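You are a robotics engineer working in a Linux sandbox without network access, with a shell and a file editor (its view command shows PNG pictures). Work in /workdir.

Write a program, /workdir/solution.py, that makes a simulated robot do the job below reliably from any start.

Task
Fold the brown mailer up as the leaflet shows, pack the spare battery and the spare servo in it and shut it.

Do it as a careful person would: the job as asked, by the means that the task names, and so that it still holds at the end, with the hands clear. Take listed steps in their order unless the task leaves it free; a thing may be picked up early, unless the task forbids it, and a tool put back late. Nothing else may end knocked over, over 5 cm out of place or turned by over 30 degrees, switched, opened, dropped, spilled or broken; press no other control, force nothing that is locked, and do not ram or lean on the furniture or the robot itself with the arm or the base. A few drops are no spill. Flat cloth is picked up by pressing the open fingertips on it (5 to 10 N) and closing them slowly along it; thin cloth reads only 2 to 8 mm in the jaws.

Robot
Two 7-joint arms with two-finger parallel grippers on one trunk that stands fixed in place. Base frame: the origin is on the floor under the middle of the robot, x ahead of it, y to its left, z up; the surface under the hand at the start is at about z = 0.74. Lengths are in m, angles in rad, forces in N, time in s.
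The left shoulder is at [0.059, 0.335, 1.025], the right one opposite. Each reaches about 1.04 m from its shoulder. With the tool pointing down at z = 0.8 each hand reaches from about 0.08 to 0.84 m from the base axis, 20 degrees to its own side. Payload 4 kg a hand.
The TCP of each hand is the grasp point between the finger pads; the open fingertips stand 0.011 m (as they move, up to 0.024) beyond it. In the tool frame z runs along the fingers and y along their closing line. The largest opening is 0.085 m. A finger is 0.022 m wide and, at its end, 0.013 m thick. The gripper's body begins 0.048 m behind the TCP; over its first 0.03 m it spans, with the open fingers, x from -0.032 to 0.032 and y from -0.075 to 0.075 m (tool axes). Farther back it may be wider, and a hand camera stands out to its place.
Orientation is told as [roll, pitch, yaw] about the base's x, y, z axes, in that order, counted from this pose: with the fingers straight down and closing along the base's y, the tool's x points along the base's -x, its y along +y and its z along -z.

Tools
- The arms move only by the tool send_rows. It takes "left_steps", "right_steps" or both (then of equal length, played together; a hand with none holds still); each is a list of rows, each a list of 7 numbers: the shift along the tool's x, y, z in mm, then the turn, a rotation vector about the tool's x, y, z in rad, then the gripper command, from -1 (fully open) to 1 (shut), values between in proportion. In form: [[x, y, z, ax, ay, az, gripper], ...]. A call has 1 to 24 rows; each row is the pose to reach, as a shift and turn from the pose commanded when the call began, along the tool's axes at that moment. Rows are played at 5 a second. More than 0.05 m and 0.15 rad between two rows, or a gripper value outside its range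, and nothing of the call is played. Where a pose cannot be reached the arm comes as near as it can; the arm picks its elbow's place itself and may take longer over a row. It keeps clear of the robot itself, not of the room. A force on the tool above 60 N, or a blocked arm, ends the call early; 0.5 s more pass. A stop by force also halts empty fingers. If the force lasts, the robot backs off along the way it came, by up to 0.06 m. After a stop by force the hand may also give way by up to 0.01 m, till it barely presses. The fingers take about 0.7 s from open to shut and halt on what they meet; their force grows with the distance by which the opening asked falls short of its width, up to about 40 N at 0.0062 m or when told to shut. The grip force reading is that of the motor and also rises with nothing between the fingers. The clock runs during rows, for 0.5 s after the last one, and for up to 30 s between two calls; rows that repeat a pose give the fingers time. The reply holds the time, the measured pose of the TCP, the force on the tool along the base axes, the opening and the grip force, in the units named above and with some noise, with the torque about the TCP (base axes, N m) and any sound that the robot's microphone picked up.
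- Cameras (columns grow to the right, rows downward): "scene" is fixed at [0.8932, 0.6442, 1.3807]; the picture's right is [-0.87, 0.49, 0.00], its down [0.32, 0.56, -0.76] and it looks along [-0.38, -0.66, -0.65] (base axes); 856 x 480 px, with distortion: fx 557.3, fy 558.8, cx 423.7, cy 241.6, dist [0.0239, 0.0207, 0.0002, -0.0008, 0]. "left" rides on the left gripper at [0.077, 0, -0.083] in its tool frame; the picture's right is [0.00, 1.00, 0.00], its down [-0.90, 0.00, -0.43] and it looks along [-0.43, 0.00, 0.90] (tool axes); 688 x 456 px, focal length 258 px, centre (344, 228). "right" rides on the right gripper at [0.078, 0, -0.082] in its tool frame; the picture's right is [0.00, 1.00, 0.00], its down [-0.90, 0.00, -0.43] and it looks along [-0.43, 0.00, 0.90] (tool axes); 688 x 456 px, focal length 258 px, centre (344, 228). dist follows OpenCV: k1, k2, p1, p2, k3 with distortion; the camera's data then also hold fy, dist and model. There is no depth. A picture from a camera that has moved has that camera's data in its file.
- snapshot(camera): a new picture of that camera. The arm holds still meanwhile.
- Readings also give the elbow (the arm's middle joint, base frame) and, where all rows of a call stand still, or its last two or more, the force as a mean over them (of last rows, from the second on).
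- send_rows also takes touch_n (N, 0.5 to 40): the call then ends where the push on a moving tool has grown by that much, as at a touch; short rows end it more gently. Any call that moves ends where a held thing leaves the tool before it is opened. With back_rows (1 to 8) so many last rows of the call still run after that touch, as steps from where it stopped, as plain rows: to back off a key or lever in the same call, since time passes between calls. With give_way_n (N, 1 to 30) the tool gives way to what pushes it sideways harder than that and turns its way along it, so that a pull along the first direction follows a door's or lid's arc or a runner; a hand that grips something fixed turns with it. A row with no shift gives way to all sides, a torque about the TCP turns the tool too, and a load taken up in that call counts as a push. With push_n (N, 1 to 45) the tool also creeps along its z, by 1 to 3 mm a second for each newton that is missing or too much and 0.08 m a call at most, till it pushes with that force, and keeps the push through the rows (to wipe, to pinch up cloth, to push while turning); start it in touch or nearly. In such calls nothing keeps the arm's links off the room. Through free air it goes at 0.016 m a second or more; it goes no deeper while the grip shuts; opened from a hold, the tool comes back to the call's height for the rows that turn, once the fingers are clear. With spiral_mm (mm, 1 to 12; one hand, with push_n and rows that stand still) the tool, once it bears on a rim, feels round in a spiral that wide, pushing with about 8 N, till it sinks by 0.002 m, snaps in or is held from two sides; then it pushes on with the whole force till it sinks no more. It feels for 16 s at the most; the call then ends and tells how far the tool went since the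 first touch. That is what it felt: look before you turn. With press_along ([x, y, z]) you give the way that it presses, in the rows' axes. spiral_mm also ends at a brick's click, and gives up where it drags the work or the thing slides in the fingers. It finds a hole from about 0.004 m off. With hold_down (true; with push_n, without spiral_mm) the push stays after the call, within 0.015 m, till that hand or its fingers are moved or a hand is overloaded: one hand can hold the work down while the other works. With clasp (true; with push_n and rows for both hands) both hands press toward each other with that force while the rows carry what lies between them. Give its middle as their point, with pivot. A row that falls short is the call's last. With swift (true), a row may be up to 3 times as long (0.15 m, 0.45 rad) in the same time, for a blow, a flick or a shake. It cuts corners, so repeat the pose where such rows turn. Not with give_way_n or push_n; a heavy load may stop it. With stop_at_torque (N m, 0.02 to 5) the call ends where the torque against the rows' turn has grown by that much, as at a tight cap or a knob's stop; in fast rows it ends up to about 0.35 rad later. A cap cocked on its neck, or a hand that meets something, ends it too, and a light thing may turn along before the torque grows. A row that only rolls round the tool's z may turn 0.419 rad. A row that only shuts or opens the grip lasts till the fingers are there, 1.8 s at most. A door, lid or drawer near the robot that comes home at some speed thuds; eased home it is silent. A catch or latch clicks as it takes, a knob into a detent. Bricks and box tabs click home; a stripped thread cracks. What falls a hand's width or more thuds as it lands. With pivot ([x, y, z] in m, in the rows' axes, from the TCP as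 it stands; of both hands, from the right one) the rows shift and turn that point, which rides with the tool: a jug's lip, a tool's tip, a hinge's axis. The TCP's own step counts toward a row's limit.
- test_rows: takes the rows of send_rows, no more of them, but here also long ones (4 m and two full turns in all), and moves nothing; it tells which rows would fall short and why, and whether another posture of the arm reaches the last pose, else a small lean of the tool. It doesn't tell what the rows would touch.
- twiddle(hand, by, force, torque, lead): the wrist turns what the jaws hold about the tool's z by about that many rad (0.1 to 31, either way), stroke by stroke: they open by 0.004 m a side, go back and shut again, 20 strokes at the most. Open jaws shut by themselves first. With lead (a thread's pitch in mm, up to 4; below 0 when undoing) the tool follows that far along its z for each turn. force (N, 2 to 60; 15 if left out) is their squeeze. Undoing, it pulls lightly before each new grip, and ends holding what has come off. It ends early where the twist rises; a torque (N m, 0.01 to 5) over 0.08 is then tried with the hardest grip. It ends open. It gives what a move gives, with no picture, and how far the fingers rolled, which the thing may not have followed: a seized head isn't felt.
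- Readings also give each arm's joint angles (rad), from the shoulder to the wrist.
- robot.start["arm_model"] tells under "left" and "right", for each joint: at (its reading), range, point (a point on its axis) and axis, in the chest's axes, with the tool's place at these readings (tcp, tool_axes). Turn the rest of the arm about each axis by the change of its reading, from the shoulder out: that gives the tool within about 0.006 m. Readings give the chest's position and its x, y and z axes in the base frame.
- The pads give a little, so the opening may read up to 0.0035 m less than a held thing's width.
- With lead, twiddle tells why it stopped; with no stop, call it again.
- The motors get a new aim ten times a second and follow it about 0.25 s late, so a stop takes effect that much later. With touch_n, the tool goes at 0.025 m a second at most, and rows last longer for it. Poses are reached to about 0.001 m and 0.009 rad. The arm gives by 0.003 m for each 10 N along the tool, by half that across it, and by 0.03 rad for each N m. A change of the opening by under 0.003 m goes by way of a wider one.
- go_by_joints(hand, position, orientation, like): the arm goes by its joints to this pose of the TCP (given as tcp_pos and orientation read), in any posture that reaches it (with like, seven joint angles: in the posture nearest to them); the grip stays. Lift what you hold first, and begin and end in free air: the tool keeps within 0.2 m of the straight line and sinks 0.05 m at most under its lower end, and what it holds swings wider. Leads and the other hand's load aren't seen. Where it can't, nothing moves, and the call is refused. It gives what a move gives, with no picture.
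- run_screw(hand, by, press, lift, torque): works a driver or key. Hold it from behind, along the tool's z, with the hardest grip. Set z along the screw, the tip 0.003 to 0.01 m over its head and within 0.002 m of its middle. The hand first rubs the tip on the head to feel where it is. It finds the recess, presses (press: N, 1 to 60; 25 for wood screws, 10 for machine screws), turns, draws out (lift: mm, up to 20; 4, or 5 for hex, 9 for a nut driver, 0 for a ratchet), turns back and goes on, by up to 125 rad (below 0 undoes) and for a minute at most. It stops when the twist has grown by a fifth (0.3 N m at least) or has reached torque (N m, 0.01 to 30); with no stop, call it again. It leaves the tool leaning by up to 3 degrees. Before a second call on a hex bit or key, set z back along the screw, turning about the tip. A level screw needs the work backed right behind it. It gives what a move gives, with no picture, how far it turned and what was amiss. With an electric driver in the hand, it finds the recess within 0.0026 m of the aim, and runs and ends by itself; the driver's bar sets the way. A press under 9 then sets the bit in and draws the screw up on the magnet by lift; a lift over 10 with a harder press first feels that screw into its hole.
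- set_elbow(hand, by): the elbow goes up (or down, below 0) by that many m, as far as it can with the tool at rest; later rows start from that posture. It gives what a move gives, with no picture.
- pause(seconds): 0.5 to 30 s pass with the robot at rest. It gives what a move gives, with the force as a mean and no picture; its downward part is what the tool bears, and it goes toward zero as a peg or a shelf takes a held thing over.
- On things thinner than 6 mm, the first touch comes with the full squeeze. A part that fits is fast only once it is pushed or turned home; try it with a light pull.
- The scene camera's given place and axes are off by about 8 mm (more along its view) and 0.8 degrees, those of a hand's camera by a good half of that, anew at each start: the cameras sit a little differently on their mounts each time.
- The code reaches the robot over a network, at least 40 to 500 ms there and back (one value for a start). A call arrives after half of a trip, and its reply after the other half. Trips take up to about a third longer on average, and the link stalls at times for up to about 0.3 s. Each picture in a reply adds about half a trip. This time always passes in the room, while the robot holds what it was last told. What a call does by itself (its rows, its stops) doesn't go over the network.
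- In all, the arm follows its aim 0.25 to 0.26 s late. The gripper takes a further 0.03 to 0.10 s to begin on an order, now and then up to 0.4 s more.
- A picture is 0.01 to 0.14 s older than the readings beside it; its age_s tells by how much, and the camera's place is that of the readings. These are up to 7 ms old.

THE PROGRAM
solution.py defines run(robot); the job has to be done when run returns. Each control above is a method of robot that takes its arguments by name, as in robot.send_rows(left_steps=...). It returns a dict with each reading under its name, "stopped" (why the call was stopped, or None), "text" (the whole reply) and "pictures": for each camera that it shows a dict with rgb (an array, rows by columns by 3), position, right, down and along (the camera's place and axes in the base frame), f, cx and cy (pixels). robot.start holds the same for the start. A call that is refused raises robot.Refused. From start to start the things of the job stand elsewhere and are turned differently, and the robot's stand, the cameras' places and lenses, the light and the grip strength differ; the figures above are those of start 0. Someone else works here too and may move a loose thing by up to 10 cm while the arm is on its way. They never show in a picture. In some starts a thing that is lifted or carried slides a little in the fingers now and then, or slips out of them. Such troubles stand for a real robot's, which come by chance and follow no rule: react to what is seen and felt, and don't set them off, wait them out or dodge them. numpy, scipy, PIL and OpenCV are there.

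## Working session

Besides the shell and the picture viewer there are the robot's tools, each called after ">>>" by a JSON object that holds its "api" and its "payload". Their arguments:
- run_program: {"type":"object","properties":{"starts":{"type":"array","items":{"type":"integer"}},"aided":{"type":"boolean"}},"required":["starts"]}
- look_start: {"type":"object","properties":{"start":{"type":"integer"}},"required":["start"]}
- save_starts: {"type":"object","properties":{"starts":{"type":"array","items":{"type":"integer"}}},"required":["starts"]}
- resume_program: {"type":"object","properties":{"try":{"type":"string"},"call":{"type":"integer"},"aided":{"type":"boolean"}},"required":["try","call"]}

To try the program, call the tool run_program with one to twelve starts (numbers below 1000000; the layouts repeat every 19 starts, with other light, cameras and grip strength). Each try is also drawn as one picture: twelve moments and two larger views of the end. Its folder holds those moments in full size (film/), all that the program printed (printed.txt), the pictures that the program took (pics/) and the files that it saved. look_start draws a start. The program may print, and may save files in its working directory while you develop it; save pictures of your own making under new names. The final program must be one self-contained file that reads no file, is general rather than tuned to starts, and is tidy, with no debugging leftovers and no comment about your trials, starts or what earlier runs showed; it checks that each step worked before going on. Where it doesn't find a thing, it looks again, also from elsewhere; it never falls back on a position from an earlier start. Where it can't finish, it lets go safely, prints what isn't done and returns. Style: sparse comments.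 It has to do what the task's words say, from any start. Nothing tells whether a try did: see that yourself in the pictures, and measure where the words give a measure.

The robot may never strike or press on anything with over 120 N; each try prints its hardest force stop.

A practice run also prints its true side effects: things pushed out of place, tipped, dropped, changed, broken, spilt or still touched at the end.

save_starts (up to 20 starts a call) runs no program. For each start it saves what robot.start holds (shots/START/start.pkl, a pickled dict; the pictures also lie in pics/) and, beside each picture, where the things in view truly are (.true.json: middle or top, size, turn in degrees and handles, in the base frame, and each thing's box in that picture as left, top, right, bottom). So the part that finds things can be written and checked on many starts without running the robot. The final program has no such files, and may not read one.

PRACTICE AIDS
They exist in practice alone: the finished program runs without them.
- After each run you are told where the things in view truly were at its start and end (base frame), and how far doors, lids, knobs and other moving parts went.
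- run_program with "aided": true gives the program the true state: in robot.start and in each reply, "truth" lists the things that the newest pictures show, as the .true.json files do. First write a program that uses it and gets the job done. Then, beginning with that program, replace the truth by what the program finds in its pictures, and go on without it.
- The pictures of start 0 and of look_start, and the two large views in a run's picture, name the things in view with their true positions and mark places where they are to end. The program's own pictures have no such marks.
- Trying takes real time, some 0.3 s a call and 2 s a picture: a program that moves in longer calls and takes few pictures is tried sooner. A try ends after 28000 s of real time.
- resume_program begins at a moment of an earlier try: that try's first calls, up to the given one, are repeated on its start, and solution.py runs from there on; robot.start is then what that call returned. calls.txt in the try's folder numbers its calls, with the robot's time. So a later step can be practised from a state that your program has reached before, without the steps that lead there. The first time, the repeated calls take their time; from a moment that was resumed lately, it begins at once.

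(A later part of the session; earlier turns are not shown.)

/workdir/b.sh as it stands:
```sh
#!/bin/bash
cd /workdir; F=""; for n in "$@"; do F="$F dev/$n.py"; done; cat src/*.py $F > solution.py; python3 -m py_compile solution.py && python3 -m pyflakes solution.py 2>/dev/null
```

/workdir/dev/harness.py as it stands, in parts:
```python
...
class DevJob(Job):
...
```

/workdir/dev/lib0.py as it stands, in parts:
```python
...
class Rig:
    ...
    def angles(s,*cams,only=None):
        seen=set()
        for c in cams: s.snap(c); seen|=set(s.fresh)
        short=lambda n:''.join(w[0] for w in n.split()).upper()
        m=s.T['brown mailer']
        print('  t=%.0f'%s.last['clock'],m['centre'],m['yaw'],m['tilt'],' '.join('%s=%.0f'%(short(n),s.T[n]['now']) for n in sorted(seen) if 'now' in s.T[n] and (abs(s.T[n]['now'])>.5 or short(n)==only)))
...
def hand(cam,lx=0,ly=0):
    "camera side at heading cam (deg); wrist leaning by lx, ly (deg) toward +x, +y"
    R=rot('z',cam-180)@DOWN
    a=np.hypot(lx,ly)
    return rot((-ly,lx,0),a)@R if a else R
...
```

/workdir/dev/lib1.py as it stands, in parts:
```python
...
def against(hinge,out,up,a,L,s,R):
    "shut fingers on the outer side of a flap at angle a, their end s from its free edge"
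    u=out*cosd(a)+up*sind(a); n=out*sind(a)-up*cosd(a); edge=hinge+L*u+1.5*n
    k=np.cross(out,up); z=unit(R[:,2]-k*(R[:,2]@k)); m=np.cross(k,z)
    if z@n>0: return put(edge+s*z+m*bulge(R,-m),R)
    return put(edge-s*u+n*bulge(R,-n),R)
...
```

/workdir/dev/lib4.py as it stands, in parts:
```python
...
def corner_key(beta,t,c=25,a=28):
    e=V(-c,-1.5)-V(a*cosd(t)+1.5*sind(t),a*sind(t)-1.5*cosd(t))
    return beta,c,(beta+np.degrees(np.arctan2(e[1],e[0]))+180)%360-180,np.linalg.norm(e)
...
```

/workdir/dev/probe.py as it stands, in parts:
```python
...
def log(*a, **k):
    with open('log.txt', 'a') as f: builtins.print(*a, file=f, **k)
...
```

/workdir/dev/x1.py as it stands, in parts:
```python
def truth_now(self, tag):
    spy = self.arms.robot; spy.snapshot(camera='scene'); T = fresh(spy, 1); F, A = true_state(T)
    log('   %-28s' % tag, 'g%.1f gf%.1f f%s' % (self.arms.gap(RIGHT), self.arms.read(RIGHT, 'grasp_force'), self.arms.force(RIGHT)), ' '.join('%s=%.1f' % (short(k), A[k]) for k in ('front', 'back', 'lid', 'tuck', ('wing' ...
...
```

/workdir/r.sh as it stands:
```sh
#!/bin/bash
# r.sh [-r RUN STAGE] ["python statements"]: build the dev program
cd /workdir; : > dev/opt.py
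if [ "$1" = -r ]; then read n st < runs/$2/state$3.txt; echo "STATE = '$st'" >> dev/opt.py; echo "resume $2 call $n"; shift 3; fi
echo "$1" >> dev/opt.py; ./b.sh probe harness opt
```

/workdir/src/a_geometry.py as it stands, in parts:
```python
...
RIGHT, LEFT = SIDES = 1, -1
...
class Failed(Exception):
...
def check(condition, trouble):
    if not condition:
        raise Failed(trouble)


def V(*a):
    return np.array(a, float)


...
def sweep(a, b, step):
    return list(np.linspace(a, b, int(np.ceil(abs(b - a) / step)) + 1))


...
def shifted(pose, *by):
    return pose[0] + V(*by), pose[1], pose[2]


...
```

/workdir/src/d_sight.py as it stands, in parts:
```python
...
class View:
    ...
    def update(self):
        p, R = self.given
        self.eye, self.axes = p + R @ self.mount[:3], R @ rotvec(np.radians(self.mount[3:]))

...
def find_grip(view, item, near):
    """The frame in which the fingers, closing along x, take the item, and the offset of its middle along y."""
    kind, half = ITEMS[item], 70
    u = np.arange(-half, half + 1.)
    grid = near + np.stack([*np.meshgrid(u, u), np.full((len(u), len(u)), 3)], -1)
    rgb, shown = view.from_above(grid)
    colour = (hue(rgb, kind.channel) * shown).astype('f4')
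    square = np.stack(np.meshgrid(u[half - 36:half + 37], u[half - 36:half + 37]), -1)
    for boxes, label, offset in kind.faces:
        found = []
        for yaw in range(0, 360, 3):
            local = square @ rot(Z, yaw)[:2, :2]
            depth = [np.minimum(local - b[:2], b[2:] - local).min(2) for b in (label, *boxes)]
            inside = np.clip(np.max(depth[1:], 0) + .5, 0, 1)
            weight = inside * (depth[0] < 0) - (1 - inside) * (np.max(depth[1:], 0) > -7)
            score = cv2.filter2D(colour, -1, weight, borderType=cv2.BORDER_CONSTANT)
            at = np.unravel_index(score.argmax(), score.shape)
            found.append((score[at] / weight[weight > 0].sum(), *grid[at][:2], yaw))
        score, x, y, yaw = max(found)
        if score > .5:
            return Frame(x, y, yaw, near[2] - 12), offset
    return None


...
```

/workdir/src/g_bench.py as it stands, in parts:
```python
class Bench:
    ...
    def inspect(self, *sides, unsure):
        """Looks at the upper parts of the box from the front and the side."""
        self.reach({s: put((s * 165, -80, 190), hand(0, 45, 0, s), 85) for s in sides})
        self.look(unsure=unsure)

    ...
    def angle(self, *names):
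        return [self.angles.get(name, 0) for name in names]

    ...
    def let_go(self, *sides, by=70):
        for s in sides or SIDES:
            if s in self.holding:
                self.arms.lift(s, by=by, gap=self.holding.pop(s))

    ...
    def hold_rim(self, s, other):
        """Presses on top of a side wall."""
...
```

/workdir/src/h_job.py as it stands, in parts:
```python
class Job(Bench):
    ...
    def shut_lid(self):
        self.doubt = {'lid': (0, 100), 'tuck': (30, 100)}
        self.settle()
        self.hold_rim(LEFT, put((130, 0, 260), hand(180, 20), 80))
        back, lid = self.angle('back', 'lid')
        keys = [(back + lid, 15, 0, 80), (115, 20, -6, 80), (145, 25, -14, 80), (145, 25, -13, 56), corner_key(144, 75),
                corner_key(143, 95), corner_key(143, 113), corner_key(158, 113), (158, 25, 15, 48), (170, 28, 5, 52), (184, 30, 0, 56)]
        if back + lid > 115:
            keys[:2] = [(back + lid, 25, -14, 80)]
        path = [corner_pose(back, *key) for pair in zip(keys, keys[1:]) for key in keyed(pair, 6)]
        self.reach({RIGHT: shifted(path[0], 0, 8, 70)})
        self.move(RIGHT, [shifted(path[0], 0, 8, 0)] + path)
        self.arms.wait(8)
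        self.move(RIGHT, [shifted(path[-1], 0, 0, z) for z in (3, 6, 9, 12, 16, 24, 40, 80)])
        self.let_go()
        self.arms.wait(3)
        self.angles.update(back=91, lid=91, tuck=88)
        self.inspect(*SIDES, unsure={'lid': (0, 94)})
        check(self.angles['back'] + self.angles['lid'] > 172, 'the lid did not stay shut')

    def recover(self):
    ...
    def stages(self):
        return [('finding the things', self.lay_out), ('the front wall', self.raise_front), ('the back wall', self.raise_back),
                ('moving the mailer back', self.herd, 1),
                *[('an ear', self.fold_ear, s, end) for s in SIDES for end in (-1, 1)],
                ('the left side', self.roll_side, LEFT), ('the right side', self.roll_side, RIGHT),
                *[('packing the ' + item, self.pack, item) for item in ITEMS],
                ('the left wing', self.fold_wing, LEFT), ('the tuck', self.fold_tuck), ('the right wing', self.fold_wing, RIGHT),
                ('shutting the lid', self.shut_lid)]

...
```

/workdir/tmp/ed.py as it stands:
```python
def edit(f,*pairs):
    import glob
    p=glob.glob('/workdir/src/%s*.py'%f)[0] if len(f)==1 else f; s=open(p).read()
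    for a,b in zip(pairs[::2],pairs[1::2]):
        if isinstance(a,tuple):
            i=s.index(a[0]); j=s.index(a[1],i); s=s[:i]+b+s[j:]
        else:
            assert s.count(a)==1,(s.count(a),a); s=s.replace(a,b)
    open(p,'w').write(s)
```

>>> {"api": "resume_program", "payload": {"try": "061_start50", "call": 371, "aided": true}}

```text
start 50: the program ran to its end; ended at 825 s after 34 calls; force stops 0; side effects: none; picture: runs/063_start50/film.png
truly, at the start (base frame, m): brown mailer middle [0.492, 0.153, 0.741], turned -64.0 degrees; spare battery middle [0.541, -0.124, 0.748], turned -129.0 degrees; brown mailer inside top [0.496, 0.155, 0.743], turned -64.0 degrees; spare servo middle [0.386, -0.077, 0.749], turned -43.0 degrees; brown mailer left back ear middle [0.514, 0.27, 0.741], turned to 0.0 degrees (shut 90.0, open 0.0); brown mailer left outer wall middle [0.445, 0.247, 0.741], turned to -0.0 degrees (shut 90.0, open 0.0); brown mailer back wall middle [0.558, 0.186, 0.741], turned to -0.0 degrees (shut 90.0, open 0.0); brown mailer left wall top middle [0.432, 0.274, 0.741], turned to -0.0 degrees (shut 90.0, open 0.0); brown mailer left inner wall middle [0.419, 0.3, 0.741], turned to -0.0 degrees (shut 90.0, open 0.0); brown mailer left front ear middle [0.386, 0.206, 0.741], turned to -0.0 degrees (shut 90.0, open 0.0); brown mailer left lid wing middle [0.583, 0.295, 0.741], turned to 0.0 degrees (shut 90.0, open 0.0); brown mailer front wall middle [0.427, 0.121, 0.741], turned to 0.0 degrees (shut 90.0, open 0.0); brown mailer lid middle [0.621, 0.218, 0.741], turned to -0.0 degrees (shut 90.0, open 0.0); brown mailer right back ear middle [0.598, 0.1, 0.741], turned to 0.0 degrees (shut 90.0, open 0.0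); brown mailer right outer wall middle [0.539, 0.059, 0.741], turned to -0.0 degrees (shut 90.0, open 0.0); brown mailer right lid wing middle [0.66, 0.141, 0.741], turned to 0.0 degrees (shut 90.0, open 0.0)
truly, at the end (base frame, m): brown mailer middle [0.452, 0.014, 0.741], turned -93.0 degrees; spare battery middle [0.455, 0.039, 0.751], turned -2.0 degrees; brown mailer left wall top middle [0.456, 0.089, 0.794], turned to 94.1 degrees (shut 90.0, open 0.0); brown mailer lid middle [0.452, 0.014, 0.793], turned to 90.6 degrees (shut 90.0, open 0.0); brown mailer left lid wing middle [0.456, 0.079, 0.774], turned to 97.2 degrees (shut 90.0, open 0.0); brown mailer left front ear middle [0.427, 0.091, 0.768], turned to 89.4 degrees (shut 90.0, open 0.0); brown mailer left outer wall middle [0.456, 0.093, 0.768], turned to 89.5 degrees (shut 90.0, open 0.0); brown mailer left inner wall middle [0.455, 0.086, 0.768], turned to 85.1 degrees (shut 90.0, open 0.0); brown mailer right wall top middle [0.449, -0.061, 0.794], turned to 94.0 degrees (shut 90.0, open 0.0); brown mailer tuck flap middle [0.408, 0.016, 0.768], turned to 88.7 degrees (shut 90.0, open 0.0); brown mailer front wall middle [0.403, 0.016, 0.768], turned to 84.6 degrees (shut 90.0, open 0.0); brown mailer right lid wing middle [0.45, -0.051, 0.774], turned to 94.9 degrees (shut 90.0, open 0.0); brown mailer right front ear middle [0.42, -0.059, 0.768], turned to 89.4 degrees (shut 90.0, open 0.0); brown mailer right inner wall middle [0.449, -0.057, 0.768], turned to 85.2 degrees (shut 90.0, open 0.0); brown mailer right outer wall middle [0.448, -0.064, 0.768], turned to 89.5 degrees (shut 90.0, open 0.0); brown mailer back wall middle [0.498, 0.012, 0.768], turned to 91.4 degrees (shut 90.0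, open 0.0)
truly, parts that move: brown mailer left back ear turns from 90 (shut) to 0 (open) degrees: 0 at the start, 0 to 0 on the way, 0 at the end; brown mailer left outer wall turns from 90 (shut) to 0 (open) degrees: -0 at the start, -0 to 90.5 on the way, 89.5 at the end; brown mailer back wall turns from 90 (shut) to 0 (open) degrees: -0 at the start, -0 to 91.5 on the way, 91.4 at the end; brown mailer left wall top turns from 90 (shut) to 0 (open) degrees: -0 at the start, -0 to 94.1 on the way, 94.1 at the end; brown mailer left inner wall turns from 90 (shut) to 0 (open) degrees: -0 at the start, -0 to 85.2 on the way, 85.1 at the end; brown mailer left front ear turns from 90 (shut) to 0 (open) degrees: -0 at the start, -0 to 90 on the way, 89.4 at the end; brown mailer left lid wing turns from 90 (shut) to 0 (open) degrees: 0 at the start, 0 to 97.3 on the way, 97.2 at the end; brown mailer front wall turns from 90 (shut) to 0 (open) degrees: 0 at the start, 0 to 89.7 on the way, 84.6 at the end
```

```bash
cd /workdir; cat runs/063_start50/log.txt | tail -14;  ./r.sh -r 061_start50 15 "OVERRIDE=False; TK=138
$(cat dev/x1.py)"
```

```text
   [145  25 -14  80]            g80.7 gf0.5 f[0.4 0.9 2.4] FR=89.7 LI=51.5 TU=49.5 rW=95.0 lW=97.3
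   [145  25 -13  56]            g55.9 gf0.3 f[ 0.8 -0.7  1.4] FR=89.7 LI=51.8 TU=49.5 rW=94.9 lW=97.3
   [144.  25.   4.  44.]        g44.5 gf0.9 f[0.8 1.3 2.2] FR=89.7 LI=52.5 TU=67.1 rW=94.9 lW=97.3
   [143.  25.  14.  38.]        g40.9 gf0.0 f[-0.7  1.1  1.5] FR=89.7 LI=51.8 TU=83.1 rW=94.9 lW=97.3
     n=16 shut_lid:1671 r[-3. -0.  4.] g28 l[-1.  1. 35.] g0  
   [143.  25.  32.  27.]        g28.2 gf0.8 f[-2.9 -0.3  4. ] FR=89.7 LI=52.5 TU=113.0 rW=94.9 lW=97.3
   [150.  25.  39.  27.]        g28.2 gf0.3 f[-2.1 -0.1  2.6] FR=89.7 LI=59.2 TU=113.2 rW=94.9 lW=97.3
   [158.  25.  47.  27.]        g28.2 gf0.7 f[-2.5 -0.9  1.9] FR=89.7 LI=66.7 TU=112.3 rW=94.9 lW=97.2
   [158  25  15  48]            g48.3 gf1.4 f[2.2 1.  1.8] FR=86.7 LI=64.8 TU=102.2 rW=94.9 lW=97.2
   [170  28   5  52]            g52.1 gf0.4 f[-1.2  0.1  1.8] FR=84.6 LI=77.4 TU=97.5 rW=94.9 lW=97.2
   [184  30   0  56]            g56.1 gf0.1 f[-1.2 -0.4  2.7] FR=84.6 LI=90.5 TU=88.8 rW=94.9 lW=97.2
   up                           g56.1 gf0.0 f[ 0.6 -0.3  0.5] FR=84.6 BA=91.4 LI=90.6 TU=88.7 rW=94.9 lW=97.2
   end                          g56.1 gf0.1 f[-0.6  0.9 -1. ] FR=84.6 LI=90.6 TU=88.7 rW=94.9 lW=97.2
END DONE t=825 FR=85 BA=91 LI=91 TU=89 rO=90 rT=94 rI=85 rW=95 lFE=89 lO=90 lT=94 lI=85 lW=97
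resume 061_start50 call 371
```

>>> {"api": "resume_program", "payload": {"try": "061_start50", "call": 371, "aided": true}}

```text
start 50: the program ran to its end; ended at 826 s after 34 calls; force stops 0; side effects: none; picture: runs/064_start50/film.png
truly, at the start (base frame, m): brown mailer middle [0.492, 0.153, 0.741], turned -64.0 degrees; spare battery middle [0.541, -0.124, 0.748], turned -129.0 degrees; brown mailer inside top [0.496, 0.155, 0.743], turned -64.0 degrees; spare servo middle [0.386, -0.077, 0.749], turned -43.0 degrees; brown mailer left back ear middle [0.514, 0.27, 0.741], turned to 0.0 degrees (shut 90.0, open 0.0); brown mailer left outer wall middle [0.445, 0.247, 0.741], turned to -0.0 degrees (shut 90.0, open 0.0); brown mailer back wall middle [0.558, 0.186, 0.741], turned to -0.0 degrees (shut 90.0, open 0.0); brown mailer left wall top middle [0.432, 0.274, 0.741], turned to -0.0 degrees (shut 90.0, open 0.0); brown mailer left inner wall middle [0.419, 0.3, 0.741], turned to -0.0 degrees (shut 90.0, open 0.0); brown mailer left front ear middle [0.386, 0.206, 0.741], turned to -0.0 degrees (shut 90.0, open 0.0); brown mailer left lid wing middle [0.583, 0.295, 0.741], turned to 0.0 degrees (shut 90.0, open 0.0); brown mailer front wall middle [0.427, 0.121, 0.741], turned to 0.0 degrees (shut 90.0, open 0.0); brown mailer lid middle [0.621, 0.218, 0.741], turned to -0.0 degrees (shut 90.0, open 0.0); brown mailer right back ear middle [0.598, 0.1, 0.741], turned to 0.0 degrees (shut 90.0, open 0.0); brown mailer right outer wall middle [0.539, 0.059, 0.741], turned to -0.0 degrees (shut 90.0, open 0.0); brown mailer right lid wing middle [0.66, 0.141, 0.741], turned to 0.0 degrees (shut 90.0, open 0.0)
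truly, at the end (base frame, m): brown mailer middle [0.452, 0.015, 0.741], turned -93.0 degrees; spare battery middle [0.455, 0.04, 0.751], turned -3.0 degrees; brown mailer left wall top middle [0.456, 0.09, 0.794], turned to 94.1 degrees (shut 90.0, open 0.0); brown mailer lid middle [0.453, 0.015, 0.793], turned to 89.9 degrees (shut 90.0, open 0.0); brown mailer left lid wing middle [0.456, 0.079, 0.775], turned to 97.2 degrees (shut 90.0, open 0.0); brown mailer left front ear middle [0.427, 0.091, 0.768], turned to 89.3 degrees (shut 90.0, open 0.0); brown mailer right wall top middle [0.448, -0.06, 0.794], turned to 93.9 degrees (shut 90.0, open 0.0); brown mailer left outer wall middle [0.457, 0.093, 0.768], turned to 89.5 degrees (shut 90.0, open 0.0); brown mailer left inner wall middle [0.456, 0.086, 0.768], turned to 85.1 degrees (shut 90.0, open 0.0); brown mailer tuck flap middle [0.408, 0.017, 0.769], turned to 89.3 degrees (shut 90.0, open 0.0); brown mailer front wall middle [0.403, 0.017, 0.768], turned to 84.6 degrees (shut 90.0, open 0.0); brown mailer right lid wing middle [0.449, -0.051, 0.775], turned to 94.9 degrees (shut 90.0, open 0.0); brown mailer right front ear middle [0.419, -0.059, 0.768], turned to 89.4 degrees (shut 90.0, open 0.0); brown mailer right inner wall middle [0.449, -0.057, 0.768], turned to 85.3 degrees (shut 90.0, open 0.0); brown mailer right outer wall middle [0.448, -0.064, 0.768], turned to 89.5 degrees (shut 90.0, open 0.0); brown mailer back wall middle [0.498, 0.012, 0.768], turned to 91.4 degrees (shut 90.0, open 0.0)
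truly, parts that move: brown mailer left back ear turns from 90 (shut) to 0 (open) degrees: 0 at the start, 0 to 0 on the way, 0 at the end; brown mailer left outer wall turns from 90 (shut) to 0 (open) degrees: -0 at the start, -0 to 90.5 on the way, 89.5 at the end; brown mailer back wall turns from 90 (shut) to 0 (open) degrees: -0 at the start, -0 to 91.5 on the way, 91.4 at the end; brown mailer left wall top turns from 90 (shut) to 0 (open) degrees: -0 at the start, -0 to 94.1 on the way, 94.1 at the end; brown mailer left inner wall turns from 90 (shut) to 0 (open) degrees: -0 at the start, -0 to 85.2 on the way, 85.1 at the end; brown mailer left front ear turns from 90 (shut) to 0 (open) degrees: -0 at the start, -0 to 90 on the way, 89.3 at the end; brown mailer left lid wing turns from 90 (shut) to 0 (open) degrees: 0 at the start, 0 to 97.3 on the way, 97.2 at the end; brown mailer front wall turns from 90 (shut) to 0 (open) degrees: 0 at the start, 0 to 89.7 on the way, 84.6 at the end
```

```bash
cd /workdir; cat runs/064_start50/log.txt | tail -14
```

```text
   [144.  25.   4.  44.]        g44.4 gf0.7 f[-0.6  1.1  2. ] FR=89.7 BA=91.4 LI=52.4 TU=66.5 rW=94.9 lW=97.3
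   [143.  25.  14.  38.]        g38.8 gf0.7 f[-1.5  0.5  1.8] FR=89.7 BA=91.4 LI=52.0 TU=85.5 rW=94.9 lW=97.3
     n=16 shut_lid:1671 r[-2.  1.  4.] g19 l[-1.  2. 34.] g0  
   [143.  25.  39.  22.]        g19.4 gf2.1 f[-2.3  1.3  3.6] FR=89.7 BA=90.5 LI=51.9 TU=133.4 rW=94.9 lW=97.3
     n=18 shut_lid:1671 r[-3.  0.  3.] g19 l[-2.  1. 34.] g0  
   [150.  25.  46.  22.]        g19.3 gf2.5 f[-3.   0.4  3.3] FR=89.7 BA=90.4 LI=59.0 TU=132.9 rW=94.9 lW=97.2
     n=20 shut_lid:1671 r[-3.  1.  3.] g20 l[-1.  1. 34.] g0  
   [158.  25.  54.  22.]        g19.8 gf3.2 f[-2.6  1.2  3. ] FR=89.7 BA=90.3 LI=67.0 TU=132.0 rW=94.9 lW=97.2
   [158  25  15  48]            g48.6 gf1.5 f[ 2.  -1.2  1. ] FR=84.6 BA=91.5 LI=64.8 TU=100.4 rW=94.9 lW=97.2
   [170  28   5  52]            g52.8 gf0.1 f[-1.5  1.5  2.1] FR=84.6 BA=91.4 LI=75.9 TU=98.1 rW=94.9 lW=97.2
   [184  30   0  56]            g56.4 gf0.1 f[-0.7  0.3  1.6] FR=84.6 BA=91.4 LI=91.3 TU=88.1 rW=94.9 lW=97.2
   up                           g56.4 gf0.1 f[0.8 0.4 0.8] FR=84.6 BA=91.4 LI=90.0 TU=89.2 rW=94.9 lW=97.2
   end                          g56.4 gf0.0 f[0.  0.5 0.5] FR=84.6 BA=91.4 LI=89.9 TU=89.3 rW=94.9 lW=97.2
END DONE t=825 FR=85 BA=91 LI=90 TU=89 rO=90 rT=94 rI=85 rW=95 lFE=90 lO=90 lT=94 lI=85 lW=97
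```

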